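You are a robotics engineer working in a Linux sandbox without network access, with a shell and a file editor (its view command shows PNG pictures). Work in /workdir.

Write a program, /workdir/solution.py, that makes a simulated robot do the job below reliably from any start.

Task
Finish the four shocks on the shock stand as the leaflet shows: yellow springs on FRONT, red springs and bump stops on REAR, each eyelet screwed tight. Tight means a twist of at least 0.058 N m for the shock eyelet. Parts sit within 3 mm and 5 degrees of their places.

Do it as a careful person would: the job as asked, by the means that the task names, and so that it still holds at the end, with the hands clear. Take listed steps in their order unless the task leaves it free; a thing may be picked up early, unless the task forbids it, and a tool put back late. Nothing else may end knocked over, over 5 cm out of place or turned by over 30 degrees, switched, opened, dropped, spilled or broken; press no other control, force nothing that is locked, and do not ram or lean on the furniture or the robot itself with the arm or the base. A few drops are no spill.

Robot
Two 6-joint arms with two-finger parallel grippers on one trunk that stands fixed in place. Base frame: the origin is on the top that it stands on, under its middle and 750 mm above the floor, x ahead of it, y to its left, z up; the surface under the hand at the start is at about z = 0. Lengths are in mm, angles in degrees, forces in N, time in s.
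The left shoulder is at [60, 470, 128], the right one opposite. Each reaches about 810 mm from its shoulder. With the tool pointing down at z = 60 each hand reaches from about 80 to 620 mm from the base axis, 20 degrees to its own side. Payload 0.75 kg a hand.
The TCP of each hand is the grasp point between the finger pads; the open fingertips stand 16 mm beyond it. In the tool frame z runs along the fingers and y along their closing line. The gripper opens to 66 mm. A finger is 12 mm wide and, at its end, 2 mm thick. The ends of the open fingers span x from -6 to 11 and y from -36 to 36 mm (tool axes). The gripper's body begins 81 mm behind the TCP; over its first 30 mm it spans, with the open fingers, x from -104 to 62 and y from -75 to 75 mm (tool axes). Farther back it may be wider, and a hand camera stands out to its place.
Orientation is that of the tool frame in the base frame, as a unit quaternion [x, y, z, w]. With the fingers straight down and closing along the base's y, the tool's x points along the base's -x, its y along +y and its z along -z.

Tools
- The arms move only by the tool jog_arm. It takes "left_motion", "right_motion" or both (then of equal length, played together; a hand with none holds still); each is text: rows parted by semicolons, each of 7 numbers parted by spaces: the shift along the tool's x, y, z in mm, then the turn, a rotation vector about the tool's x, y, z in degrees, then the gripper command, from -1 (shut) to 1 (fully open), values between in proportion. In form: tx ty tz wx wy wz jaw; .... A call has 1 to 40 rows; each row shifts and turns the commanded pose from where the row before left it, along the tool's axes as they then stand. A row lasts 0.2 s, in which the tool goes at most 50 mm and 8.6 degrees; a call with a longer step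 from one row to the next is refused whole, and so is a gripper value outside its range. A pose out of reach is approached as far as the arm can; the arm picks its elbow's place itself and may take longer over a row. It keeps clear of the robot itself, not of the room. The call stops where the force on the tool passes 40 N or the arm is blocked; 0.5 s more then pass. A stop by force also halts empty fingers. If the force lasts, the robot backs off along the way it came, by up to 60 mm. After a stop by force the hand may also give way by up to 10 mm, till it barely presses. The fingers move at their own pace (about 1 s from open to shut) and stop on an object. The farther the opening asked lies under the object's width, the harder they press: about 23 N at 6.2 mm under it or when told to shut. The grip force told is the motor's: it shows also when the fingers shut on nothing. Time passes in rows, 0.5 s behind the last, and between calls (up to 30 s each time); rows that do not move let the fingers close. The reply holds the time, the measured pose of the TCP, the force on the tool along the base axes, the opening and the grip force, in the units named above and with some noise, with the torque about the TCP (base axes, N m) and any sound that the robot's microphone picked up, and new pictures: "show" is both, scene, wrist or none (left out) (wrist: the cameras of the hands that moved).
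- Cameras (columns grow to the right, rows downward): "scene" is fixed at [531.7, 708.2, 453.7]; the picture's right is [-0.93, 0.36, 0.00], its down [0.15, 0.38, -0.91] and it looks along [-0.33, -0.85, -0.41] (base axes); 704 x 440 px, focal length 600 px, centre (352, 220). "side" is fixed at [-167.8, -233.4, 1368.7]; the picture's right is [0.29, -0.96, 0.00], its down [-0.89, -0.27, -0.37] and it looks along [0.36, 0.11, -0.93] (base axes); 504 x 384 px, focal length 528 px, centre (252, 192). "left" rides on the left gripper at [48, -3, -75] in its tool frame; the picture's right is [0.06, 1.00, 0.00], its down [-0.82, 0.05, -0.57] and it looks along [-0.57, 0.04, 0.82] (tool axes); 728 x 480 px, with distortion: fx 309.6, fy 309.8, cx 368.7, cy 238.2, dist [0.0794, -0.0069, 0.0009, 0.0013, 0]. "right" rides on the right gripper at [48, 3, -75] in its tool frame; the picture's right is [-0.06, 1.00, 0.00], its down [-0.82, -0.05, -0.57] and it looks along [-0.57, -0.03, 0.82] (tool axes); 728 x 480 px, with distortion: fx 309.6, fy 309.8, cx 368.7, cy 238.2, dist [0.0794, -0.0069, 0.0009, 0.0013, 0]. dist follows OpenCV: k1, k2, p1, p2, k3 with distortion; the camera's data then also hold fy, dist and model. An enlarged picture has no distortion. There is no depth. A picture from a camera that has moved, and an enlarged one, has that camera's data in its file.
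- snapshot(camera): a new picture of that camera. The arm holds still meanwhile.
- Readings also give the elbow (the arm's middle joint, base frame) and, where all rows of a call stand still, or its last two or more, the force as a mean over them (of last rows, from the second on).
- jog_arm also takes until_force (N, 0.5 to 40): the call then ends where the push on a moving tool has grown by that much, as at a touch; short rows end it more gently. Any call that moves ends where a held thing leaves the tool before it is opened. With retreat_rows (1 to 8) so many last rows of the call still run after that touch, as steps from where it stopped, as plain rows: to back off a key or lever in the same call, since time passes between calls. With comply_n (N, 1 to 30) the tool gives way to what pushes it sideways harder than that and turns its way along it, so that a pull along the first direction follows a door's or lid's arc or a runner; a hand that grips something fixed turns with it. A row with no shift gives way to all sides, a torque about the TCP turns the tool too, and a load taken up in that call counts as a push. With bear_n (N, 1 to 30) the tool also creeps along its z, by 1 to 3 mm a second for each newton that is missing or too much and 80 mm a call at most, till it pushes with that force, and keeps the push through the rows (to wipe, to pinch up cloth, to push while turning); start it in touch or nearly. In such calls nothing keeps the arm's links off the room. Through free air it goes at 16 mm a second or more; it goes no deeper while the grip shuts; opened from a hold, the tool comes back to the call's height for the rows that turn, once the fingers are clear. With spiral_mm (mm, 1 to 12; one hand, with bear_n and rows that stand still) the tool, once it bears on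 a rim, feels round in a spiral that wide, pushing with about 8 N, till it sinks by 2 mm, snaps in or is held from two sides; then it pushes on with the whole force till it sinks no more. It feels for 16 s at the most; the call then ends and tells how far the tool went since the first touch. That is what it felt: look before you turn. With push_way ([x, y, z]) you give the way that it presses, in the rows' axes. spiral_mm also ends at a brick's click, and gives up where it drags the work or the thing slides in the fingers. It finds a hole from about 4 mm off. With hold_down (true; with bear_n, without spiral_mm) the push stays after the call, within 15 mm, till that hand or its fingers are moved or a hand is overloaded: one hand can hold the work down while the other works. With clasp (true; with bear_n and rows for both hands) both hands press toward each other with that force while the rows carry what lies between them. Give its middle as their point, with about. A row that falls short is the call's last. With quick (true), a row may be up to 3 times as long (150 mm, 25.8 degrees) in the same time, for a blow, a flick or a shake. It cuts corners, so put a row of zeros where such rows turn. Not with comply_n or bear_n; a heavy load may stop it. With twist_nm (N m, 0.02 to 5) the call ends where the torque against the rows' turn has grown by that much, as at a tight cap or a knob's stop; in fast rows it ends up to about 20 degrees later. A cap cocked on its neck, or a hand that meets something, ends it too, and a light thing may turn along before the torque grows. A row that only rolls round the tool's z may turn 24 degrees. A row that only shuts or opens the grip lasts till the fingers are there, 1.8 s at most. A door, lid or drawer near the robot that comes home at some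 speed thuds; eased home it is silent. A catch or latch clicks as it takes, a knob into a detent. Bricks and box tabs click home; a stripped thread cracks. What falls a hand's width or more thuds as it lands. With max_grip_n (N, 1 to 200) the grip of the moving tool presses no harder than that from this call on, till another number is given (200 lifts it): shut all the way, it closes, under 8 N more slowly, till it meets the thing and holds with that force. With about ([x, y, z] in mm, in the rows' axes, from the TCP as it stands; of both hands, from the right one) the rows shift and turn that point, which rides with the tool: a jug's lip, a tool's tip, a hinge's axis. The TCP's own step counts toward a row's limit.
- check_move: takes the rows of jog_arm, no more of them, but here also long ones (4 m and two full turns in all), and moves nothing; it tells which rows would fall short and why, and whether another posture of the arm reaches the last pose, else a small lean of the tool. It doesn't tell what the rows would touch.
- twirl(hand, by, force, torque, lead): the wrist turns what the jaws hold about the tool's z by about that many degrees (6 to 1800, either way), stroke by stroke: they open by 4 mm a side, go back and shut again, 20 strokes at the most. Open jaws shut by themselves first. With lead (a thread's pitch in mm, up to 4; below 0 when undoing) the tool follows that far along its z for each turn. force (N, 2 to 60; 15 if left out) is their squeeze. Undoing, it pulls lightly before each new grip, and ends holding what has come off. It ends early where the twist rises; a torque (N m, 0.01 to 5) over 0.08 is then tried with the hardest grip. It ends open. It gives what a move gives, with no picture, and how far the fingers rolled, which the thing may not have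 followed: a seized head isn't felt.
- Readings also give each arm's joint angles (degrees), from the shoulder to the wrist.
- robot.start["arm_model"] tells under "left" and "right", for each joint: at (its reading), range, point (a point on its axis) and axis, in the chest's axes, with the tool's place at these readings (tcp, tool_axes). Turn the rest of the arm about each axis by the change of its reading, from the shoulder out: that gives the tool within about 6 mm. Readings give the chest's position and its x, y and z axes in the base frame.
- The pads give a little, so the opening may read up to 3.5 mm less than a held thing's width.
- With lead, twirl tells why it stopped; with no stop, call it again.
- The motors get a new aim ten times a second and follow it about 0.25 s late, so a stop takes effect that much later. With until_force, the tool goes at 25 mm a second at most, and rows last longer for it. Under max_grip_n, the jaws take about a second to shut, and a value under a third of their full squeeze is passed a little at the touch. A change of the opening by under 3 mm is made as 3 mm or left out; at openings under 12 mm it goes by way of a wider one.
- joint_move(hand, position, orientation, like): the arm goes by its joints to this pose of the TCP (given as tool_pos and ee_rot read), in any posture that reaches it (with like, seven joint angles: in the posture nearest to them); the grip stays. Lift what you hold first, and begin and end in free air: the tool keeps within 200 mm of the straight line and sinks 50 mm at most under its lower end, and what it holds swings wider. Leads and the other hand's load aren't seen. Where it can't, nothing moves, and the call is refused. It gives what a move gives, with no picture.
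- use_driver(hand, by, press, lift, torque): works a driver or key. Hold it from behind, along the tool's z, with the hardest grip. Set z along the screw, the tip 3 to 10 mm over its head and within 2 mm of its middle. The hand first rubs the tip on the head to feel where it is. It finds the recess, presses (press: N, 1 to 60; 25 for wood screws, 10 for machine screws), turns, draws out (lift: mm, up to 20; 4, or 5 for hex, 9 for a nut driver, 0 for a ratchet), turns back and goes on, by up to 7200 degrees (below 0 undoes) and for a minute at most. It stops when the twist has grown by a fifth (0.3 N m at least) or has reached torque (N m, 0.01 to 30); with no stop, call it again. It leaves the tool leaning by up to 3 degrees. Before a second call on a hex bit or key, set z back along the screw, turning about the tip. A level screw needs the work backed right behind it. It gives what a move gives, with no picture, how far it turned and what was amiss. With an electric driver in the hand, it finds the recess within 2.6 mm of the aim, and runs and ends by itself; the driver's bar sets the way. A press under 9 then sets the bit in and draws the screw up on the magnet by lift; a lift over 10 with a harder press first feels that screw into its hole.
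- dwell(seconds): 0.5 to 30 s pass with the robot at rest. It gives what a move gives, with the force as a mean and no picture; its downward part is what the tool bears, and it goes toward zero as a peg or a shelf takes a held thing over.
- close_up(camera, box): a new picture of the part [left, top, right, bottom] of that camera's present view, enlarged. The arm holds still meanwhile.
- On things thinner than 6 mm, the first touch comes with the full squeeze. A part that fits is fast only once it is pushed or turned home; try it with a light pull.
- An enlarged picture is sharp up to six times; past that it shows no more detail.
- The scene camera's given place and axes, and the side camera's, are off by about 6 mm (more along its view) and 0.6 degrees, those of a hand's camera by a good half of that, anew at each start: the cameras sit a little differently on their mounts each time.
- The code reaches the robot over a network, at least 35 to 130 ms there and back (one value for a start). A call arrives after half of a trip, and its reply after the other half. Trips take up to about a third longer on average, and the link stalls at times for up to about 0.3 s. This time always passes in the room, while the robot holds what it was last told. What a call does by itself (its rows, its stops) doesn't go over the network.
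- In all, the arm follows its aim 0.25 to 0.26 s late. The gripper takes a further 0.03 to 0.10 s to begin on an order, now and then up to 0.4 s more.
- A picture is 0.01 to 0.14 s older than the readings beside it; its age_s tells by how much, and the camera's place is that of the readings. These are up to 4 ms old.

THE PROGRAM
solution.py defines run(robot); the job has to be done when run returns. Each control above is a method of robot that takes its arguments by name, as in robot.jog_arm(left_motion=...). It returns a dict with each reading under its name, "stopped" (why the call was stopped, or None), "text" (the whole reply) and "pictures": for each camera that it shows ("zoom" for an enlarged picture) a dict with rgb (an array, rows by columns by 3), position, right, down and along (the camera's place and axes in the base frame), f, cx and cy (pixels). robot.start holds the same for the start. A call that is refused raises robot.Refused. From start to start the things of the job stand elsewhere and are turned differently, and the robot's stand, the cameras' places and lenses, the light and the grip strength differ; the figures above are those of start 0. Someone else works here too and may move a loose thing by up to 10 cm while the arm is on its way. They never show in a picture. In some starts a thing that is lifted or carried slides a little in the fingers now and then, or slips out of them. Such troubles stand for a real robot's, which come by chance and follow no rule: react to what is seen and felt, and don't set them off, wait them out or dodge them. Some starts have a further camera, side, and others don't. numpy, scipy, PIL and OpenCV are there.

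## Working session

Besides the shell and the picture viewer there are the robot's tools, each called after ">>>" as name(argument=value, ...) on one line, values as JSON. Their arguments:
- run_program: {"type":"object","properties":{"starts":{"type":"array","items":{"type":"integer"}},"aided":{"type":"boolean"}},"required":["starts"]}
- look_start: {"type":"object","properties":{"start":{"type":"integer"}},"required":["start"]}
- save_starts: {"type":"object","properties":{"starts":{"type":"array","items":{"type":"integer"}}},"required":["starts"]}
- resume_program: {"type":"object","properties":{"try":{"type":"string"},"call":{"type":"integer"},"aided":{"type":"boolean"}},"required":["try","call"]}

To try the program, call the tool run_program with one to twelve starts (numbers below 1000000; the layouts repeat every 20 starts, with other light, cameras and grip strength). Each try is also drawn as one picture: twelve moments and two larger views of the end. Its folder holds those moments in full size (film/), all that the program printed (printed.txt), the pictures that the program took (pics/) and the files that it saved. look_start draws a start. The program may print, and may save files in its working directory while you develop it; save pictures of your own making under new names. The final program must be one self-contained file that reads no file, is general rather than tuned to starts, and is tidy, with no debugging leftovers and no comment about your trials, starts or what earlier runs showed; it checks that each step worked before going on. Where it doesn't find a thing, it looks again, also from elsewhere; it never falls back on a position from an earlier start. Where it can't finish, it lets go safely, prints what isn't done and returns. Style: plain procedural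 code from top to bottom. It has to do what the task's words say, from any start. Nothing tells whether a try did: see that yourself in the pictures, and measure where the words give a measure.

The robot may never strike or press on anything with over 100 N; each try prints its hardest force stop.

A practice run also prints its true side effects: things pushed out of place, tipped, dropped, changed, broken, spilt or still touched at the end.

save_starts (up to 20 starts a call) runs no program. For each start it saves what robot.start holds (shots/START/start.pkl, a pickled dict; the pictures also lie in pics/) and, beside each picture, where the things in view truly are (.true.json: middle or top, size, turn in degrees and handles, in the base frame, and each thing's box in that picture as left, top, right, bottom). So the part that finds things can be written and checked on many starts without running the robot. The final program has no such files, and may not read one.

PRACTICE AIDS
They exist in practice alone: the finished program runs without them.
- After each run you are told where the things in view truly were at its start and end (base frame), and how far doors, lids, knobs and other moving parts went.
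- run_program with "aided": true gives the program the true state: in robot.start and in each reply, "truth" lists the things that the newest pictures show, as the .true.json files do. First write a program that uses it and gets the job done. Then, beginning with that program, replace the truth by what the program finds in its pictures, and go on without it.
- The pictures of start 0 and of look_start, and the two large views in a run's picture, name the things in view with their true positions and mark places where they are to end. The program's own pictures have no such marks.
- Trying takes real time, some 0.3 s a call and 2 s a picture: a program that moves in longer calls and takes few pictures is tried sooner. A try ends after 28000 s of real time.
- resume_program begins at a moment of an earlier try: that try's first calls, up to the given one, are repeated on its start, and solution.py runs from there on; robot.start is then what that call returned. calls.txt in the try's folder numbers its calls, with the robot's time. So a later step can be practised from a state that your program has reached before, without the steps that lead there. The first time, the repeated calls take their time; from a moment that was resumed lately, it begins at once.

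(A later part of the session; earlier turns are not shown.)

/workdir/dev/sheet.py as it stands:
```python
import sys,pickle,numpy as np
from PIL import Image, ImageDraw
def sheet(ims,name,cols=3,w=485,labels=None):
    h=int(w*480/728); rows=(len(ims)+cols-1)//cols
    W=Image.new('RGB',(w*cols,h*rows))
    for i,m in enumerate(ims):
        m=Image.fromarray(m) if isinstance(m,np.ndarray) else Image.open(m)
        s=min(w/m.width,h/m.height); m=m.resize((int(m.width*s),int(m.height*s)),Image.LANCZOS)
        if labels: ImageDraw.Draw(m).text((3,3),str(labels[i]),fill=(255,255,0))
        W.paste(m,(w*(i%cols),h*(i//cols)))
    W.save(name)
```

```bash
cd /workdir && python3 - <<'EOF'
import sys; sys.path.insert(0,'dev')
from sheet import sheet
import glob,os
p='runs/053_start1014/pics/'
fs=[f for f in sorted(glob.glob(p+'*.png'),key=lambda f:int(os.path.basename(f).split('_')[0])) if 784<=int(os.path.basename(f).split('_')[0])<=808]
print([os.path.basename(f) for f in fs])
fs=[f for f in fs if 'zoom' in f]
sheet(fs,'v/s1014.png',cols=3,w=600,labels=[os.path.basename(f) for f in fs])
EOF
```

```text
['784_left.png', '785_zoom.png', '786_right.png', '787_zoom.png', '792_left.png', '793_zoom.png', '794_zoom.png', '798_left.png', '799_zoom.png', '803_right.png', '804_zoom.png', '805_left.png', '806_zoom.png', '808_right.png']
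```

View /workdir/v/s1014.png

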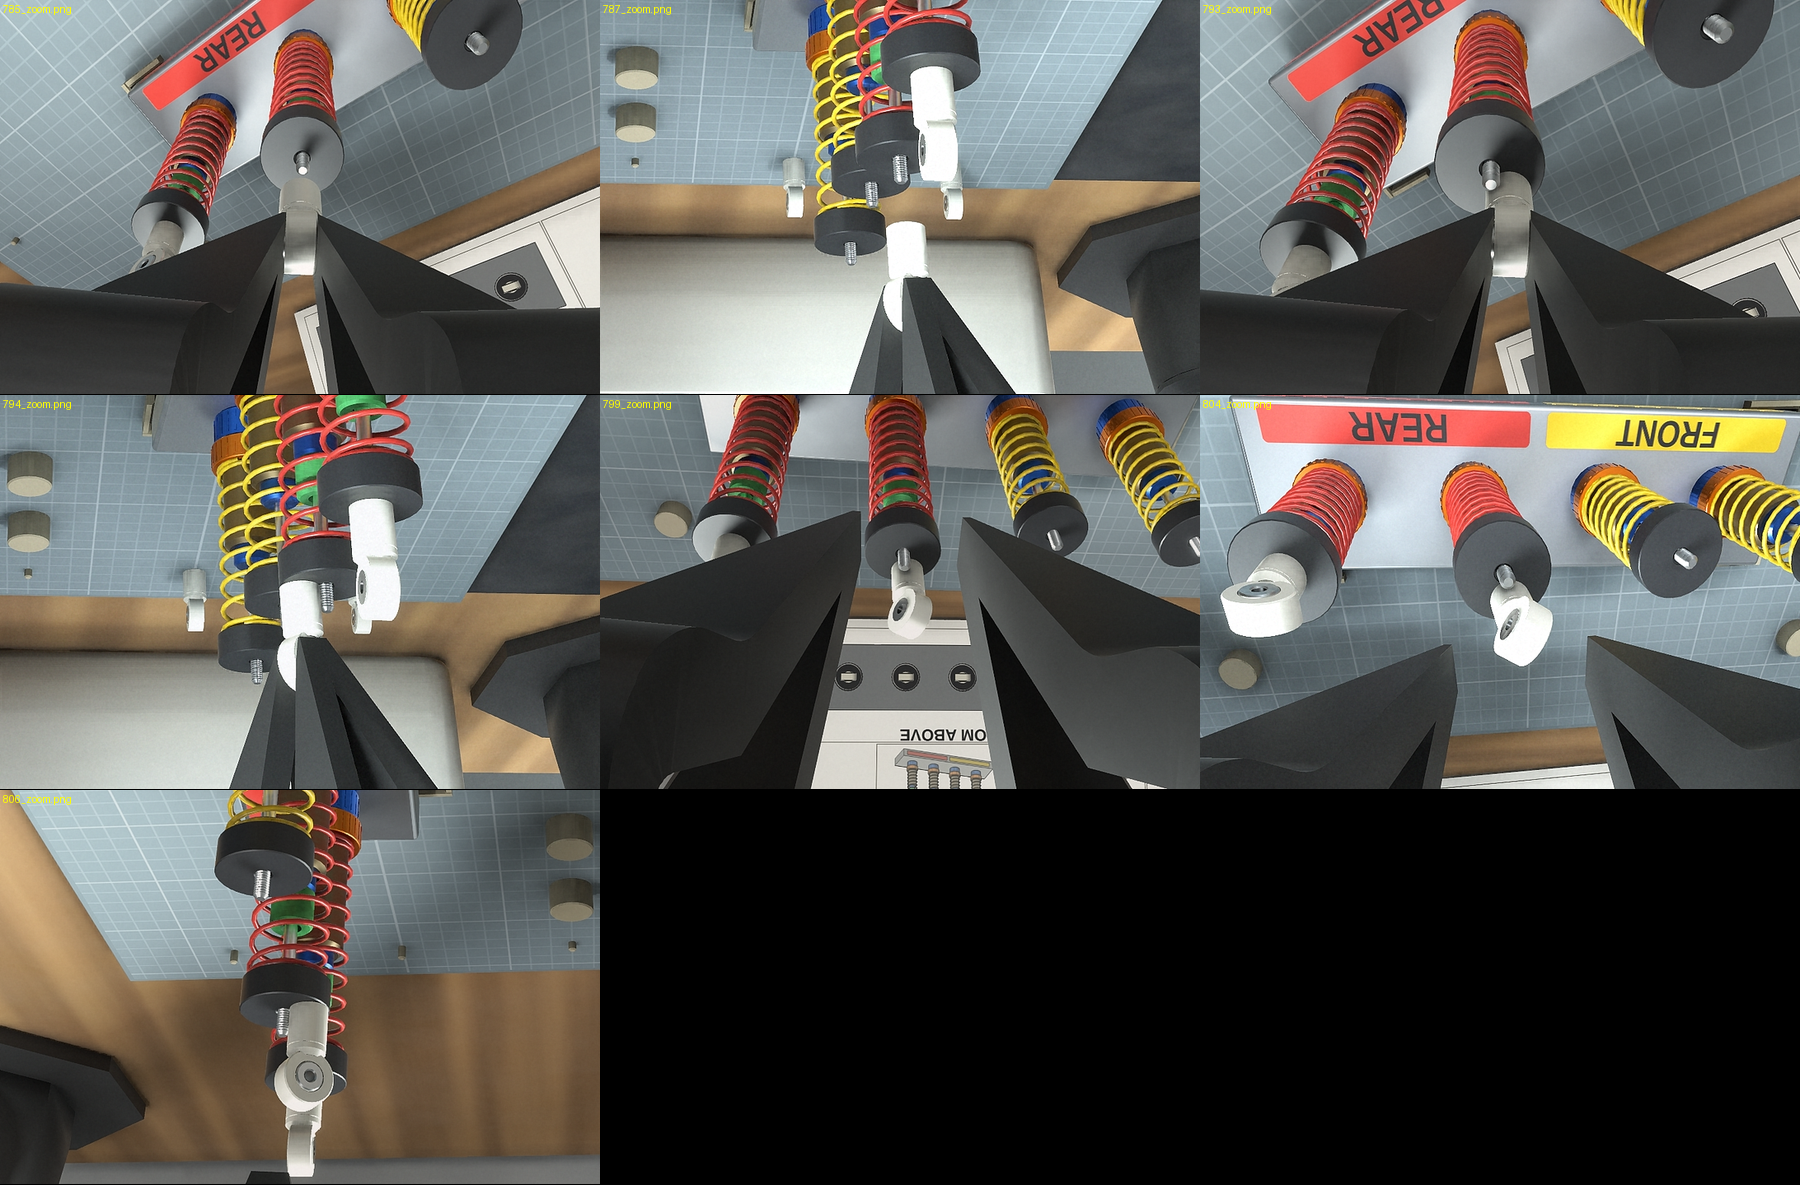

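```bash
cd /workdir && cat > dev/t90.py <<'EOF'
import glob,re,numpy as np,collections
def vec(s): return [float(x) for x in re.findall(r'-?\d+\.\d+',s)]
rows=[]
for f in sorted(glob.glob('runs/0[345]*_start*/log.txt')):
    if f<'runs/036': continue
    L=open(f).read().splitlines(); kind=None; hand=None
    for i,l in enumerate(L):
        w=l.split()
        if len(w)<4: continue
        if w[2]=='==' : kind=w[4]
        if w[2]=='grip': hand=w[3]
        if w[2]=='stand' and kind and not kind.startswith('screw'):
            j=i+1; H=[]
            while j<len(L) and len(L[j].split())>2 and L[j].split()[2] in('hover','held','mount','hold'):
                if L[j].split()[2]=='hover': H.append(vec(L[j].split('hover')[1])[:3])
                j+=1
            if H: rows.append((f.split('/')[1],kind,hand,H,w[0]))
print(len(rows))
z1=np.array([r[3][0][2] for r in rows]); print('first z pct',np.percentile(z1,[0,0.2,1,5,25,50,75,95,99,100]))
zl=np.array([h[2] for r in rows for h in r[3][1:]]); print('later z pct',len(zl),np.percentile(zl,[0,0.2,1,5,25,50,75,95,99,100]))
for r in rows:
    if min(h[2] for h in r[3])<-4.3: print(r[0],r[4],r[1],r[2],' | '.join('%.1f %.1f %.1f'%tuple(h) for h in r[3]))
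EOF
python3 dev/t90.py; grep -n "def seat_level" -B3 -A28 src/p4_shapes.py src/p3_room.py | cut -d- -f3- | head -120; grep -n "def stand_shape" -A40 src/p*.py | cut -d- -f3- | head -70
```

```text
1244
first z pct [-12.58   -10.4883  -8.0895  -5.7485  -3.1925  -1.535   -0.18     1.4285
   2.4756   4.44  ]
later z pct 1655 [-10.11    -8.1022  -5.9076  -4.426   -1.96    -0.54     0.565    2.436
   4.2146   7.39  ]
036_start40 236 bumpstop-28 left 1.2 -1.3 -2.4 | -0.2 0.1 -4.3 | -0.2 -0.3 -3.4 | 0.1 0.3 1.6
036_start42 359 shortspring84 left 0.1 0.7 -4.8 | 0.9 -0.1 3.2
036_start47 509 cup28 right -1.0 2.3 -4.5 | -1.1 -0.3 -3.4 | 0.3 0.5 -3.5 | 0.4 2.0 0.4 | 0.1 0.0 -2.9 | -0.9 1.3 1.8 | 1.1 -0.9 -1.0 | 0.4 -0.8 -0.5
036_start48 136 collar-28 right 0.4 0.3 -6.4 | -0.3 0.1 -0.3
036_start48 306 shortspring28 right -0.5 -1.2 -4.7 | 1.1 1.2 -4.1 | -0.6 -0.4 1.8
036_start48 492 cup-28 right 0.3 -0.5 -3.7 | 0.7 0.3 -5.3 | 1.4 0.2 3.8 | 0.2 1.5 0.7 | 0.4 0.1 -0.8
036_start48 677 eyelet-28 right 5.7 -0.5 -11.1 | -2.7 0.6 0.5 | -1.1 0.2 3.6 | -1.9 -0.6 1.3 | -0.8 0.6 -0.8
036_start50 69 collar-84 right 0.0 -0.2 -6.2 | 1.6 -0.1 3.6
036_start50 237 bumpstop-28 left 0.4 -0.4 -4.4 | 0.5 -0.1 -1.5
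036_start50 272 shortspring28 right 1.1 -1.9 -4.5 | 0.2 -0.6 3.2
036_start50 388 longspring-28 left 0.6 -0.4 -5.4 | -1.3 -1.4 -0.8 | -1.4 1.4 -2.9 | -0.5 -1.3 1.7
036_start50 651 eyelet-28 left -1.2 -4.1 -4.1 | 1.1 0.2 -4.2 | 1.2 0.2 -4.4 | 0.2 0.2 -5.5 | 0.7 -0.1 2.1
036_start51 101 collar-28 right 0.2 -0.8 -4.3 | 0.7 -0.8 -1.5
036_start51 271 shortspring28 right 1.3 -1.9 -8.2 | -0.1 1.4 3.7
036_start51 346 longspring-84 right 0.8 0.2 -5.4 | -0.7 -0.9 0.9
036_start51 420 cup-84 right 1.0 -0.7 -5.3 | -0.1 0.3 1.6
036_start51 448 cup-28 right 0.5 -1.0 -3.6 | 0.5 -1.1 2.1 | -1.6 -0.6 -4.7 | 0.6 0.6 0.6
036_start51 627 eyelet-28 right 0.2 -1.5 -7.2 | -0.7 -0.2 0.3
036_start51 711 eyelet28 left 0.7 2.6 -2.3 | 0.3 1.1 -3.7 | -0.0 0.1 -4.7 | 0.8 -1.6 -1.2 | -1.2 1.3 -1.3 | 0.9 -1.1 3.9 | 0.8 -1.0 2.0
036_start57 272 shortspring28 right 1.2 -2.8 -7.2 | 1.1 0.4 -1.5
036_start57 542 eyelet-84 right 4.7 -2.4 -6.0 | 0.4 0.3 -2.5 | 0.3 -0.5 0.4
036_start59 484 cup28 right -1.5 -0.0 -5.9 | -1.3 2.5 0.2 | -0.8 -1.3 -5.2 | 1.2 0.3 1.3 | -0.1 0.2 0.9
036_start59 564 eyelet-84 right -1.8 -0.6 -5.2 | -0.5 1.3 0.4 | 1.3 0.5 -0.5 | -0.0 0.5 -0.7
036_start59 577 eyelet-84 right -2.1 0.3 -4.2 | -2.5 -0.7 -5.2 | -0.6 0.0 0.1
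036_start59 603 eyelet-84 right -1.7 -1.1 -5.6 | -0.9 1.1 -3.7 | -0.8 1.4 -1.8 | -0.5 1.1 -1.8 | -0.3 1.2 -0.9 | -1.4 0.1 -2.6 | 0.6 -0.4 0.6
036_start59 645 eyelet-84 right -2.4 0.9 -4.5 | -1.1 1.6 -4.5 | -1.5 0.2 -3.4 | -1.0 1.3 -2.6 | -2.4 -0.1 -3.6 | 1.4 0.7 0.5 | -0.4 0.1 -0.1
036_start59 731 eyelet-28 right -2.2 1.7 -4.7 | -0.5 0.4 -4.2 | -1.3 0.1 -5.4 | -1.1 0.4 -3.0 | -0.4 -0.7 -2.6 | 0.4 -0.2 -0.6
036_start59 851 eyelet28 right 1.4 -0.1 -4.1 | -2.0 0.4 -4.2 | -2.5 0.8 -3.6 | -2.1 0.1 -4.3 | -0.4 1.7 -2.5 | -3.0 -0.5 -4.2 | -0.1 -0.1 -3.8 | -1.2 0.8 -1.2
040_start103 413 shortspring28 right 0.1 -2.4 -5.4 | -1.5 -1.5 -1.3 | -0.8 -1.6 -0.1
040_start103 802 eyelet-28 left -1.0 -0.1 -4.4 | 0.0 -0.4 0.4
040_start110 112 collar-28 right -0.3 -0.6 -5.0 | -0.4 -0.1 0.7
040_start110 277 shortspring28 right -0.5 -3.1 -8.2 | 0.7 1.6 3.4 | 0.7 1.1 0.7
040_start203 121 collar-28 left -0.9 -0.2 -2.7 | -0.1 -1.0 -4.3 | -0.2 -0.6 0.7
040_start203 287 bumpstop-84 left -0.0 0.1 -5.7 | 0.1 0.2 -4.0 | 0.1 0.3 -0.2
040_start203 797 cup-28 left -0.8 0.5 -4.3 | 1.1 0.9 0.2 | -1.2 -1.0 1.9 | 0.1 0.2 0.1
040_start208 126 collar-28 right 2.3 0.5 -5.0 | 0.3 -1.1 0.2
040_start208 162 collar28 left 0.8 -1.5 -7.0 | 0.4 -0.7 4.3 | -0.2 0.3 -0.0
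040_start208 233 bumpstop-84 right 1.9 0.1 -1.2 | 0.3 0.9 -0.8 | 1.0 0.6 0.6 | -0.0 -0.3 -4.3 | -0.1 0.6 -2.3
040_start208 390 bumpstop-28 left -0.0 1.6 -1.5 | -1.3 1.2 -2.6 | 1.3 -2.1 2.7 | -0.2 1.1 -3.0 | -0.8 0.5 -5.6 | 0.3 -1.1 3.9
040_start208 527 shortspring84 right -0.9 -1.1 -7.8 | 0.2 -0.2 -5.8 | -0.6 0.0 0.1
040_start208 694 cup-28 left -0.8 0.1 -4.8 | 0.6 0.1 0.8
040_start300 896 cup28 left 0.5 -0.3 -6.1 | 0.7 0.4 3.0
040_start300 962 cup84 right 1.1 -0.1 -4.5 | 0.3 -0.8 -3.9 | 0.5 0.6 -1.4
040_start300 1364 eyelet84 left 0.7 -0.8 -4.6 | 2.2 -0.5 -3.3 | -0.1 1.5 -0.6 | 1.3 0.1 3.3 | -0.3 0.5 1.3
040_start311 341 shortspring28 right 0.8 -2.0 -5.6 | 1.0 0.9 0.2
040_start311 496 longspring-84 left 1.1 -0.7 -8.8 | -1.1 -0.1 -0.9
040_start311 572 longspring-28 right 1.3 -1.5 0.1 | -0.2 -0.7 -4.6 | -0.4 1.5 -0.1
040_start311 861 eyelet-28 left 0.7 0.1 -4.2 | 1.0 1.3 -1.8 | 0.6 -1.2 0.5 | 0.2 -1.4 -1.2 | 1.3 0.4 -3.1 | -0.8 -1.0 0.1 | 0.2 0.3 -4.9 | -0.5 1.6 -3.1
040_start311 873 eyelet-28 left 1.5 -0.5 -3.4 | 0.7 -0.6 -5.4 | 0.1 1.1 -1.0 | -0.1 -0.2 -3.7 | -0.3 -1.4 1.3 | 0.9 0.4 -1.4
040_start311 1177 eyelet84 left 1.2 -0.6 -4.5 | 0.8 0.6 0.7 | -0.3 -0.6 0.0
040_start62 238 bumpstop-28 left 1.9 0.2 -2.8 | -0.2 0.6 -6.2 | 0.2 -0.4 -5.5 | 0.6 0.2 1.2
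040_start62 910 eyelet84 left 0.5 -1.8 -1.7 | 0.1 -0.6 -5.1 | 0.1 0.1 -3.7 | 1.2 -0.2 0.4 | -0.4 0.1 1.1
040_start71 233 bumpstop-28 left 0.2 -0.1 -6.3 | 1.5 0.4 -2.0 | 1.2 0.3 -0.3 | 0.7 0.3 2.6
040_start71 269 shortspring28 right 0.1 -1.4 -4.6 | -0.8 0.5 0.7
040_start79 270 shortspring28 right 1.7 1.9 -7.3 | 1.8 0.7 2.1 | -0.9 -0.9 -1.0
040_start79 449 cup-28 right -0.3 0.8 -4.9 | 1.3 -0.1 1.1 | 0.3 0.3 0.3
040_start79 477 cup28 right 1.0 0.5 -5.9 | 0.6 0.4 -0.2
040_start79 786 eyelet28 right 2.2 1.5 -4.4 | 1.1 -0.7 -2.6 | 0.3 -0.4 -0.3
040_start79 924 eyelet84 left -2.3 -0.3 -4.7 | 0.1 0.6 -2.0
042_start421 150 collar-28 right -1.2 0.1 -5.1 | -0.2 0.2 1.9
042_start421 324 shortspring28 right 0.3 -0.9 -7.9 | 0.2 0.9 4.2 | 0.2 0.5 2.6
042_start421 492 cup-28 right 0.8 0.1 -5.3 | 0.3 -0.5 3.9
042_start421 703 eyelet-28 left -2.0 -3.5 -4.2 | 0.5 0.8 -6.7 | 1.6 1.9 -1.5 | 0.8 1.1 4.5 | 1.4 0.1 4.1 | 0.7 2.6 -2.5 | 0.3 1.1 -1.3
042_start426 158 collar-28 right 1.3 0.4 -5.8 | -0.0 0.5 1.8
042_start426 335 shortspring28 right 2.2 -1.5 -5.3 | 0.6 -0.7 2.7
042_start426 440 longspring-28 left -0.3 1.6 -7.1 | 0.9 0.4 0.8
042_start426 560 cup84 left 0.8 1.5 -5.0 | -0.1 -2.0 -3.5 | -0.3 0.2 1.9
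042_start434 101 collar-28 right -0.8 0.9 -4.5 | 0.2 0.5 0.3
042_start84 471 cup-28 right -1.1 0.2 -5.2 | -0.5 -0.8 -2.7 | 0.8 0.4 3.2
042_start84 714 eyelet-28 right -1.9 -0.5 -4.6 | -0.1 0.8 -5.2 | 0.4 0.6 1.2
042_start85 236 bumpstop-28 left 0.8 0.8 -4.4 | 0.7 -1.2 -2.0 | 0.1 -1.0 -1.5 | 0.2 -1.3 -1.1 | 0.0 -0.2 -1.1
042_start85 273 shortspring28 right -2.3 1.5 -4.7 | -0.1 0.1 2.8
042_start85 311 shortspring84 left -0.5 0.4 -4.4 | 0.6 -1.9 -3.4 | 0.3 -1.0 3.6
042_start89 266 shortspring28 right 0.8 -2.2 -6.8 | 1.5 1.1 3.0 | 1.2 0.5 1.2
042_start92 137 collar28 left 1.1 -0.8 -6.2 | -0.5 -0.5 -3.9 | -0.8 -0.1 -0.8
042_start92 172 collar84 left 0.2 0.4 -6.2 | 0.8 -0.8 -1.9
042_start92 245 bumpstop-28 left 1.6 -0.2 -4.7 | 0.3 -1.2 -5.3 | 0.2 0.6 1.2
042_start92 280 shortspring28 right 0.0 0.6 -4.3 | 0.5 0.3 -0.1
042_start92 319 shortspring84 left 2.7 -1.4 -6.4 | 0.4 0.2 0.8
042_start92 558 cup28 left 1.7 -1.1 -4.8 | 2.1 -0.0 1.6 | 0.3 0.8 -5.6 | 0.6 0.5 3.7
042_start92 808 eyelet28 left 3.1 -0.6 -1.9 | -0.7 -0.8 -4.8 | 0.0 -0.7 -0.9
042_start93 125 collar-28 right -1.4 -0.1 -6.8 | 0.2 -0.7 3.0
042_start93 265 bumpstop-28 left 0.1 -1.8 -1.6 | 0.3 0.6 -8.9 | 0.0 0.1 -3.1 | -0.2 1.2 4.2 | 0.1 0.9 4.8 | -1.4 1.5 -1.0 | 0.4 -1.1 4.5 | 0.0 0.8 -0.1
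042_start93 304 shortspring28 right -1.1 0.8 -4.8 | 0.8 -0.2 2.6
042_start93 418 longspring-28 left 1.6 -1.6 -0.3 | 0.1 1.0 -5.9 | -0.9 -0.4 -2.6 | 0.4 0.1 0.9
042_start93 486 cup-28 right -0.2 0.2 -8.5 | -1.4 0.5 7.4 | 0.5 0.7 2.4
042_start93 518 cup28 right -0.6 0.6 -5.7 | -1.6 -0.9 0.6 | -0.0 -0.3 5.1 | 0.7 0.3 3.9
042_start93 792 eyelet-28 left 0.7 -1.0 0.6 | -1.0 -2.0 -4.0 | 1.7 -0.3 -0.4 | 0.2 1.2 -5.0 | 1.0 2.0 -0.1 | -0.4 0.8 2.5
042_start95 101 collar-28 right 0.8 1.2 -4.6 | -0.2 -0.3 -0.4
042_start95 382 longspring-28 left -0.5 -1.5 0.5 | 1.1 1.1 -4.8 | 1.4 1.0 -3.7 | 0.6 -0.4 0.1
042_start95 589 eyelet-84 right 0.6 0.7 -5.2 | -0.9 -1.0 1.5 | -0.4 -0.6 1.4
042_start95 798 eyelet28 left 1.4 -1.6 -1.4 | 0.2 -1.4 -5.1 | 0.1 0.3 -1.1
042_start96 104 collar-28 right -0.0 -0.2 -5.5 | 0.9 0.2 0.9
042_start96 241 bumpstop-28 left 2.0 -0.6 -2.1 | -0.6 0.6 -4.4 | 0.4 0.8 -2.0
042_start96 506 cup-28 right 5.9 0.9 -3.8 | 0.4 0.6 -5.8 | -0.6 1.2 1.2 | -0.3 -0.0 2.2
042_start96 599 eyelet-84 right 5.1 1.3 -1.1 | 1.5 -0.0 -1.4 | 0.2 -0.2 -6.1 | 0.5 0.1 -1.6
042_start96 680 eyelet-28 right 6.9 1.1 -5.3 | 2.4 -0.4 -3.8 | 0.5 0.1 1.5
042_start98 126 collar-28 right -1.1 0.5 -6.0 | 1.3 0.4 1.0
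042_start98 299 shortspring28 right 1.7 -0.6 -7.2 | -0.5 -0.2 1.0
042_start98 459 cup-84 right 0.4 0.4 -6.3 | -0.5 0.6 2.4
042_start98 511 cup28 right 3.4 -0.4 -4.1 | -1.1 0.1 -5.5 | -2.4 0.2 -4.1 | -2.2 0.5 0.7 | -1.1 0.2 3.8
042_start98 686 eyelet-28 right 1.2 1.5 -1.5 | 2.8 -0.7 -4.0 | -1.2 -0.9 -7.5 | 0.9 0.6 2.9
043_start501 474 cup28 right -0.8 0.0 -6.0 | -1.1 -0.1 1.6 | -0.7 0.4 2.1
043_start506 338 shortspring84 left -1.4 -0.5 -6.6 | 2.6 -1.1 5.2 | -0.9 0.1 -4.0 | -0.0 -0.1 2.0
043_start506 416 longspring-28 left -0.9 -0.5 -3.5 | -0.3 -0.8 -4.7 | 1.5 -0.6 0.6
043_start506 597 cup84 left 0.6 -1.9 -3.0 | 0.5 0.9 -4.7 | 0.3 0.4 1.5
043_start506 739 eyelet-28 right 0.2 0.3 -5.7 | 0.5 0.4 -0.3
043_start506 828 eyelet28 left 1.2 -0.8 -1.6 | -1.0 -0.5 -4.4 | -0.1 0.4 0.9
043_start506 929 eyelet84 left 0.3 -1.2 0.0 | 1.1 0.4 -2.8 | -0.2 0.0 -6.0 | 0.6 -0.3 -0.5
043_start514 104 collar-28 right -0.9 -0.5 -5.2 | 0.3 -0.3 1.8
043_start514 243 bumpstop-28 left 1.2 -0.7 -0.7 | 1.5 -0.7 -2.4 | 1.0 0.2 -2.4 | 0.2 0.3 -5.4 | 0.3 0.0 2.0
043_start514 285 shortspring28 right 1.7 0.3 -6.7 | -1.4 -0.2 1.6
043_start514 705 eyelet-28 left 1.4 -0.2 -4.8 | -0.6 0.8 -5.0 | 0.0 -0.5 1.8
043_start527 282 bumpstop-28 left 0.2 1.4 -1.9 | 0.8 1.3 -4.7 | 0.1 -0.7 -3.8 | 0.8 0.1 -2.5 | -0.2 0.8 -0.9
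043_start527 356 shortspring84 left 0.5 0.1 -6.0 | 0.4 0.1 -1.0
043_start527 547 cup28 right 0.5 0.3 -5.0 | 0.6 0.6 0.5
043_start527 809 eyelet28 left 0.7 1.0 -5.4 | 0.1 -0.0 -3.7 | 0.5 0.7 -0.5
043_start532 277 shortspring28 right -0.7 -0.8 -7.4 | -0.1 0.2 4.6 | 0.6 1.9 0.2 | 0.8 1.4 -0.6
043_start532 316 shortspring84 left 2.4 0.1 -6.5 | 0.4 0.1 2.3
043_start532 509 cup28 left 0.3 0.4 -7.8 | 0.6 -0.8 4.1 | -0.2 -0.2 -2.3
043_start532 937 eyelet28 left 1.0 0.6 -5.2 | 3.3 -0.5 -1.7 | 1.2 0.1 1.7 | -0.2 -0.8 2.7
043_start548 159 collar28 left 0.5 0.8 -5.8 | 1.1 -1.1 1.4
043_start548 227 bumpstop-84 right 1.4 -0.1 -1.1 | -0.0 1.2 -1.9 | 0.4 0.2 -6.3 | -0.5 0.3 0.5
043_start548 413 longspring-28 left 2.4 1.1 -2.2 | -0.1 -0.0 -4.4 | 0.5 0.7 2.4
043_start548 480 cup-28 right 0.6 0.7 -4.3 | 1.0 0.3 -3.8 | 1.0 -0.6 -0.4 | -0.5 0.4 -4.5 | -1.6 0.3 5.9 | 0.2 -0.0 1.0
043_start548 668 eyelet-28 right 4.0 0.2 -2.1 | 1.5 -0.4 -4.9 | -0.4 -0.4 -2.7 | -2.1 -1.9 -0.2 | 0.6 -0.4 2.1
043_start603 162 collar-28 right 0.5 0.3 -6.0 | -0.9 -1.1 -0.9
043_start603 827 eyelet-28 left -0.9 -0.2 -4.5 | -1.4 -0.6 -3.0 | -0.6 0.5 -2.9 | -0.6 -1.4 1.6 | 0.7 -1.2 1.2 | 0.5 -0.7 1.0
043_start611 362 bumpstop-84 left -3.4 -3.7 -4.2 | 0.8 0.4 -5.3 | 1.0 1.1 -4.7 | 1.9 1.5 2.4 | 0.4 0.9 2.5
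043_start611 464 shortspring28 right 1.3 -1.1 -7.5 | -0.3 0.5 5.1 | 0.1 -0.1 1.0
043_start611 574 longspring-28 left -1.9 -1.1 -5.2 | 0.4 0.8 0.2
043_start611 704 cup28 right 3.3 -0.2 -4.3 | -1.3 -0.9 -5.0 | -2.0 -0.3 1.0 | -2.2 1.0 2.4 | -1.4 0.5 1.2 | 0.6 -0.0 0.2
043_start611 756 cup84 left -0.3 0.4 -4.4 | 0.1 0.3 0.4
043_start611 837 eyelet-84 right 0.5 0.6 -1.0 | 1.1 0.6 -4.6 | -0.2 0.8 2.3
043_start705 135 collar28 right -0.7 2.5 -1.7 | -0.1 -1.3 -6.4 | 1.0 0.2 0.9
043_start705 237 bumpstop-28 left 1.2 -0.6 -0.6 | -0.1 0.5 -8.2 | 0.1 0.9 -4.0 | -1.2 0.1 -1.0 | -0.7 1.6 -1.4 | -0.4 0.0 -3.0 | -0.6 -0.5 0.8
043_start705 278 shortspring28 right 0.4 2.1 -5.4 | -0.6 0.7 -0.9
043_start705 589 cup84 left -0.2 1.3 -4.5 | 0.2 1.3 -0.4 | 1.4 1.6 2.9 | -0.8 0.5 2.6
043_start709 100 collar-28 right -0.5 -0.7 -5.4 | 0.9 1.3 1.5
043_start718 162 collar28 left -0.8 0.8 -4.8 | -0.1 -0.6 0.1
043_start718 300 shortspring28 right -1.1 1.4 -7.8 | -1.3 0.4 -2.4
043_start718 599 eyelet-84 right 0.9 3.7 -2.4 | 0.7 0.8 -4.9 | -0.3 0.2 2.0
043_start718 684 eyelet-28 right -0.3 4.6 -2.1 | -0.1 -0.4 -8.6 | 1.0 -0.2 -3.6 | 0.8 -0.2 -1.9
049_start532 143 collar28 left -0.9 -1.3 -9.9 | 0.4 -0.8 2.7
049_start532 279 shortspring28 right 0.6 1.4 -5.8 | -1.6 -1.1 3.2 | 0.4 0.6 -1.9
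049_start532 317 shortspring84 left -1.4 -0.1 -6.7 | 0.9 -0.6 -0.5
049_start532 515 cup28 left -0.3 -1.6 -2.2 | -0.0 0.8 -4.3 | 0.9 0.3 -0.2
049_start801 271 shortspring28 right 1.8 -2.9 -6.4 | -1.4 -1.6 -2.6 | 0.8 -1.2 3.1
049_start801 452 cup-28 right 2.6 -2.2 -4.5 | -0.9 0.3 0.3 | -0.8 0.7 -0.7 | -1.6 0.1 -2.1 | -0.9 -0.2 -2.1
049_start801 483 cup28 right 0.2 -0.7 -4.4 | -0.8 -2.1 -3.5 | -0.1 -0.7 -1.1
049_start801 674 eyelet-28 left 1.4 -0.0 -4.3 | -0.5 1.5 -4.0 | -1.4 -0.2 -0.2 | 0.0 0.4 0.8
049_start807 137 collar28 left 0.1 1.3 -6.7 | -0.9 -0.4 -4.4 | -0.2 0.6 2.5
049_start807 235 bumpstop-28 left -1.8 -2.5 -4.5 | 2.3 2.2 -4.4 | 0.0 0.6 -1.3
049_start807 501 cup28 right -0.5 -1.6 -5.0 | -0.3 0.3 0.1
049_start807 788 eyelet28 left -3.2 -2.2 -4.4 | 3.4 2.3 -4.0 | 2.5 0.3 0.7 | 0.6 0.8 -0.2
049_start813 538 cup-28 right 0.4 1.8 0.9 | -1.9 -0.7 -4.5 | 0.5 -0.2 0.4
049_start813 567 cup28 right 0.5 1.1 -5.4 | -1.0 1.1 0.7 | 0.2 -0.6 -1.0
049_start813 787 eyelet-28 right 3.0 1.9 -4.3 | -1.1 -0.2 0.9 | -0.2 0.6 4.2 | -1.3 0.3 -1.5 | -0.9 -0.1 0.6
049_start824 101 collar-28 right 0.4 1.1 -4.7 | -0.1 0.7 -0.3
049_start824 293 shortspring28 right 0.2 0.7 -9.0 | 1.4 0.8 -0.3
049_start827 233 bumpstop-28 left 0.4 2.1 -4.3 | 0.3 -0.4 2.2
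049_start833 242 bumpstop-28 left 1.1 -0.6 -0.6 | 0.8 0.5 -5.2 | -0.7 0.1 -1.7
049_start833 311 shortspring84 left 1.4 -1.0 1.2 | -0.0 0.3 -5.9 | 0.4 -0.6 -0.5
049_start833 385 longspring-28 left 1.7 -0.5 -1.2 | 0.0 -0.5 -6.6 | -1.1 0.9 -4.7 | 0.4 0.1 -0.2
049_start842 190 collar28 left -0.5 0.4 -7.7 | -0.2 -0.8 1.0
049_start846 132 collar-28 right 1.7 1.2 -2.0 | -0.1 -0.2 -5.0 | -0.1 0.1 -1.2
049_start846 167 collar28 right 2.3 1.5 0.2 | 0.1 -1.6 -5.6 | -0.0 -0.3 -2.0
049_start846 275 bumpstop-28 left 1.0 -0.7 -5.0 | -1.9 -1.5 -4.1 | 2.2 1.2 -0.1 | -0.3 1.2 0.5 | -0.3 -0.2 -0.2
049_start846 832 eyelet28 left 0.1 -1.6 -4.8 | 0.4 -0.6 3.4
049_start868 125 collar-28 right 0.3 2.6 -0.8 | -0.9 -1.0 -5.1 | -1.0 -2.2 -2.8 | 0.4 -1.6 0.2
049_start868 297 shortspring28 right -2.3 0.3 -7.5 | 0.5 -0.7 3.5
049_start868 411 longspring-28 left 0.1 -0.9 -3.6 | 1.0 0.4 -10.1 | 0.5 1.3 2.7
049_start868 667 eyelet-28 right 3.3 1.4 -4.3 | -0.1 0.0 -7.9 | -0.9 0.1 1.7
049_start876 270 shortspring28 right 0.1 0.6 -5.9 | -0.6 -0.9 -2.6 | -0.8 0.4 0.1
049_start876 389 longspring-28 left 1.7 2.8 -6.4 | 1.3 -0.6 -1.6
049_start892 138 collar28 left -0.1 2.2 -8.9 | -0.7 -1.2 2.0
049_start892 484 cup28 left -0.5 0.3 -5.9 | -0.4 1.6 1.7 | -0.1 1.7 0.9 | -0.1 0.7 1.0
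051_start0 325 eyelet28 left 1.2 1.2 -4.6 | -0.3 1.4 -4.5 | 1.2 -0.4 2.4 | 0.2 -2.0 2.4 | 1.6 0.3 1.7 | -0.5 -0.7 0.8
051_start10 69 eyelet-84 right 1.4 1.8 -1.0 | -0.7 -0.6 -5.6 | -1.3 -0.8 -0.2 | 0.9 0.1 0.8
051_start10 274 eyelet-28 left 0.1 -0.6 -4.8 | 0.1 0.5 -2.4
051_start2 381 eyelet28 left 0.9 0.2 -1.0 | -0.7 -0.1 -3.2 | -1.2 -0.5 -4.5 | -0.7 0.2 -0.2
051_start20 454 eyelet84 left 1.8 -0.5 -0.5 | -1.3 0.8 -4.4 | 0.2 -0.1 -0.1
051_start22 530 eyelet84 left 0.7 -1.0 -5.4 | 0.7 -0.3 -1.5
051_start23 274 eyelet-28 right -1.2 0.6 -3.9 | 1.1 -0.2 1.0 | -0.3 -0.9 -5.3 | 1.4 -0.8 0.4 | 0.5 0.2 -0.2
051_start3 69 eyelet-84 right -1.9 -1.0 -4.5 | 1.9 1.7 1.7 | -0.2 0.7 0.8
051_start3 274 eyelet-28 left 0.6 0.1 -5.2 | -0.4 -0.8 1.9 | -0.2 -0.6 1.1
051_start9 234 eyelet-28 right 0.1 -0.3 -6.2 | 1.3 1.9 2.9 | 0.2 0.6 0.9
052_start0 188 collar28 left -1.1 -0.3 -5.5 | 0.6 0.3 -7.5 | -1.6 1.9 0.0 | -1.1 -0.4 4.7 | -0.9 0.3 -0.6
052_start0 1235 eyelet28 left -0.1 -0.7 -5.4 | -1.7 0.1 -0.2 | 1.5 1.0 -0.6 | -0.5 -0.1 0.2
052_start0 1569 eyelet84 left -0.5 -1.0 -1.0 | -0.8 0.7 -4.9 | 0.3 0.6 0.4
052_start3 412 cup-28 right -0.6 -0.9 -5.5 | 0.5 0.2 4.0 | 1.1 -1.1 0.9 | 0.1 -0.3 -0.2
052_start3 445 cup28 left -0.3 -4.1 -4.4 | 0.3 1.6 -2.0 | 0.8 -0.5 -0.1
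052_start9 102 collar-28 right 0.2 0.7 -5.5 | 0.5 -0.0 0.3
052_start9 793 eyelet-28 right 1.3 1.4 -1.9 | -0.3 -0.3 -5.6 | -1.1 1.4 2.1 | -0.8 -0.3 -1.0
052_start9 1081 eyelet28 left 0.4 1.6 -1.4 | 1.4 0.9 0.5 | -0.1 0.8 -6.5 | -0.6 0.1 -2.5 | -0.1 0.6 -2.6 | -0.4 0.3 -2.0
053_start1012 186 collar28 left 0.8 -1.8 -10.0 | 0.7 0.3 1.1
053_start1012 289 bumpstop-28 left 0.7 -0.5 -5.4 | 1.4 -0.1 -0.0 | 0.9 -0.4 3.1
053_start1012 365 shortspring84 left 0.5 0.6 -4.7 | 0.7 -2.6 0.6 | 0.4 -1.4 0.9
053_start1012 601 cup28 left 0.8 -1.5 -5.2 | 1.7 0.3 -0.5 | 0.3 1.3 -1.9 | 1.0 -0.4 2.0 | 1.0 0.6 -0.9
053_start1012 962 eyelet84 left 1.2 -2.2 -2.7 | -0.2 -0.6 -6.0 | 0.2 0.0 2.3
053_start1013 278 shortspring28 right -1.5 -1.1 -5.6 | 2.2 0.4 0.4 | -0.5 1.4 2.0
053_start1013 392 longspring-28 left 1.7 1.0 -4.0 | 0.2 -0.3 -3.5 | -0.2 0.0 -4.8 | 1.3 1.8 2.6 | -0.5 0.7 2.9
053_start1013 491 cup28 right -0.8 0.7 -5.7 | -1.3 0.2 -1.4 | 0.9 0.1 3.7
053_start1013 866 eyelet28 left 1.4 -0.6 -4.8 | 0.3 0.1 3.0
053_start1014 101 collar-28 right 1.8 1.0 -6.8 | -0.4 -1.2 0.3
053_start1014 139 collar28 left 1.7 0.3 -5.7 | -0.1 -0.1 1.0
053_start1014 282 shortspring28 right 1.8 0.8 -5.0 | 0.1 -0.2 -1.8
053_start1014 396 longspring-28 left 0.8 0.3 -4.6 | -0.2 0.7 -3.2 | 0.7 2.0 -1.0 | 0.1 0.8 0.9
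053_start1014 495 cup28 left 1.6 0.8 -5.1 | 0.9 0.7 -2.4 | -0.4 0.6 -2.0
053_start1014 731 eyelet-28 left 0.2 0.4 -8.6 | 2.4 2.5 -0.2 | 0.0 0.9 1.9
053_start1015 670 eyelet-28 right 0.6 1.0 -5.7 | 1.3 -1.2 5.8 | 0.5 -0.1 0.5
053_start1016 104 collar-28 right -0.2 0.2 -4.4 | 0.8 1.3 1.9
053_start1016 274 shortspring28 right 1.6 1.0 -8.8 | -1.2 -0.6 5.5 | 0.2 0.0 1.7
053_start1017 521 eyelet-84 right -0.6 1.1 -3.0 | -1.2 -0.2 -3.5 | -0.0 0.3 -4.5 | 0.4 -0.2 2.2
053_start1017 664 eyelet-28 right -0.3 1.0 -5.2 | -0.2 0.8 -0.8
053_start1018 131 collar-28 right -1.2 1.9 -3.1 | -1.2 -0.5 -4.6 | -0.6 0.2 2.1
053_start1018 305 shortspring28 right -1.2 1.9 -12.6 | -1.2 -0.3 5.5 | 0.1 0.1 3.3
053_start1018 463 cup-84 right -2.7 1.5 -3.6 | 1.6 1.3 -1.0 | 1.3 0.2 -2.3 | 0.3 -0.3 -4.7 | 0.6 0.8 -0.9
053_start1018 524 cup28 right 0.3 0.5 -5.7 | -1.0 1.7 -0.6 | -1.7 2.2 -4.0 | -0.9 0.1 -5.6 | -0.7 0.8 1.3
053_start1018 618 eyelet-84 right 0.1 3.0 -3.6 | 0.2 1.1 -1.9 | -0.0 1.3 -0.1 | -0.7 -0.5 -5.0 | 0.1 -0.5 0.8
053_start1018 718 eyelet-28 right -1.6 3.0 -4.3 | 2.3 0.1 -4.4 | -1.7 -0.1 -5.0 | -1.4 2.2 -0.8 | -0.7 0.8 -3.7 | -1.2 -0.6 -2.8 | -0.4 0.7 -1.8
053_start1018 831 eyelet28 left 1.5 0.7 -4.5 | -0.3 1.2 -5.0 | 0.1 1.7 0.2 | 0.4 0.6 3.0
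053_start1019 494 cup28 right -0.4 0.4 -6.0 | -0.6 -0.2 1.9
053_start1019 763 eyelet28 right -0.5 -1.3 -5.0 | -0.7 -0.5 0.7
053_start1020 136 collar28 left -0.3 -1.1 -4.4 | -0.4 0.3 -5.6 | 0.1 0.4 -3.5 | 0.4 -0.1 0.9
053_start1020 239 bumpstop-28 left -0.3 -0.9 -4.5 | -0.1 -0.3 -1.5
053_start1020 873 eyelet84 left 0.7 0.4 -5.0 | -0.1 -2.0 -0.5 | -0.2 -0.3 2.0
053_start1021 102 collar-28 right -1.8 0.8 -5.8 | 0.4 -0.3 0.1
053_start1021 269 shortspring28 right 1.1 -0.2 -6.7 | -0.2 -0.1 -5.0 | -0.9 0.5 5.6 | 0.5 -0.6 3.1
053_start1021 378 longspring-28 left -0.4 0.3 -4.9 | 0.6 -1.0 1.9
053_start1021 476 cup28 right -0.5 1.0 -4.9 | 0.3 0.4 -0.1
053_start1022 137 collar28 left 0.3 1.1 -6.6 | -0.2 0.1 -2.2
053_start1022 236 bumpstop-28 left -0.2 -0.0 -4.8 | 1.3 0.8 -4.0 | 0.4 -1.5 -4.5 | 0.7 1.1 -1.6 | -0.4 -0.6 -0.0
053_start1022 312 shortspring84 left 1.4 -1.0 -10.9 | 0.2 0.4 6.3 | 0.3 0.2 3.4
053_start1022 798 eyelet28 left 0.8 -0.1 -5.2 | -0.5 -0.8 -4.8 | -0.1 -1.2 0.7 | 0.3 -1.0 1.6
053_start1022 909 eyelet84 left 2.0 -1.3 -2.4 | 0.3 -1.5 -0.1 | 0.1 0.4 -5.3 | -0.1 -1.0 -0.1
053_start1023 234 bumpstop-28 left 0.8 -1.1 -4.4 | -0.4 0.1 -1.7
053_start1023 267 shortspring28 right 1.5 -0.7 -5.8 | 0.4 -1.0 -5.1 | 0.7 0.6 -0.8
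053_start1023 377 longspring-28 left 1.1 -1.4 -3.4 | -0.6 -0.9 -4.7 | 0.2 0.4 -3.2 | -0.3 0.5 0.1
053_start1023 442 cup-28 right 2.8 -1.2 -4.4 | -1.4 0.5 -2.1 | -1.3 -0.2 0.2 | -0.6 0.3 1.1
053_start1023 533 eyelet-84 right 0.3 0.9 -3.2 | -0.2 -0.9 -5.5 | -0.2 -0.5 0.1
    "REAR": dict(shock_shape(62, 113.3), body=62.0, tip=113.3, spring="long spring")}


src/p4_shapes.py:67:def seat_level(kind, shock):
    """The height of a part's underside when it is in its place on a shock."""
    shape = SHAPES[shock["kind"]]
    spring_top = 21 + SHAPES[shape["spring"]]["height"]
    return STAND_Z + {"collar": 12, "bump stop": shape["body"] + 6, shape["spring"]: 21, "cup": spring_top - 3.5,
                      "eyelet": spring_top + 8.7}[kind]


def tip_level(shock):
    return STAND_Z + SHAPES[shock["kind"]]["tip"]


def distance_from(shock, place):
    return np.linalg.norm(place[:2] - shock["foot"][:2])


def entry_level(kind, shock):
    """The height of a part's underside where its close fit on the shock begins."""
    return STAND_Z + SHAPES[shock["kind"]]["body"] if kind == "collar" or "spring" in kind else tip_level(shock)


def shock_outline(shock):
    """Radius and top of cylinders that enclose a shock as it now is."""
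    return [(12.0, STAND_Z + 12), (9.5, STAND_Z + SHAPES[shock["kind"]]["body"] + 6), (5.0, tip_level(shock))] + [
        (SHAPES[kind]["radius"], level + SHAPES[kind]["height"]) for kind, level in shock["parts"].items()]


def stand_shape():
    """The four shocks with the round parts that they carry, in the stand's frame. Springs only hide things."""
src/p4_shapes.py:94:def stand_shape():
    """The four shocks with the round parts that they carry, in the stand's frame. Springs only hide things."""
    pieces = []
    for shock in WORLD["shocks"]:
        pieces.append(placed(SHAPES[shock["kind"]], shift(Y * shock["along"])))
        for kind, level in shock["parts"].items():
            shape, half = SHAPES[kind], SHAPES[kind]["height"] / 2
            if "spring" in kind:
                shape = dict(turned([(9.8, -half), (12, -half), (12, half), (9.8, half)]), curves=np.zeros((0, 8)))
            if kind != "eyelet":
                pieces.append(placed(shape, shift([0, shock["along"], level + half - STAND_Z])))
    return joined(*pieces)


def stand_screen():
    """The shocks in their places, as things that can hide a part from a camera."""
    return [(stand_shape(), WORLD["stand frame"])]


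# ---------------------------------------------------------------- fitting a shape to the edges in pictures

def edge_field(view):
    """Thin ridges along the picture's edges, as vectors of twice their direction and a length of up to one."""
    if "edges" not in view:
        image = cv2.GaussianBlur(np.log(view["rgb"].astype(np.float32) + 20), (0, 0), 1.0)
        across, down = (cv2.Sobel(image, -1, *order, scale=0.125) for order in ((1, 0), (0, 1)))
        field = np.dstack([(across ** 2 - down ** 2).mean(2), 2 * (across * down).mean(2)])
        strength = np.linalg.norm(field, axis=2) + 1e-9
        ridges = cv2.morphologyEx(np.sqrt(strength), cv2.MORPH_TOPHAT, np.ones((7, 7))) ** 2
        floor = 0.005 ** 2 + 12 * cv2.blur(np.minimum(ridges, 4 * np.median(ridges)), (25, 25))
        view["edges"] = field * (ridges / strength / (cv2.dilate(ridges, np.ones((3, 3))) + floor))[..., None]
    return view["edges"]


def visible_edges(shape, frame, view, screens=()):
    """Points on a shape's edges that a view shows, the directions across them, and the lengths they stand for."""
    curves, eye = shape["curves"], view["camera"][:3, 3]
    points, tangents, thickness = apply(frame, curves[:, :3]), curves[:, 3:6] @ frame[:3, :3].T, curves[:, 6:7]
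    across = np.cross(tangents, eye - points)
    lean = np.clip(thickness / (np.linalg.norm(across, axis=1, keepdims=True) + 1e-6), -1, 1)
    points = points + thickness * (np.sqrt(1 - lean ** 2) * unit(across) + lean * np.cross(unit(across), tangents))
```

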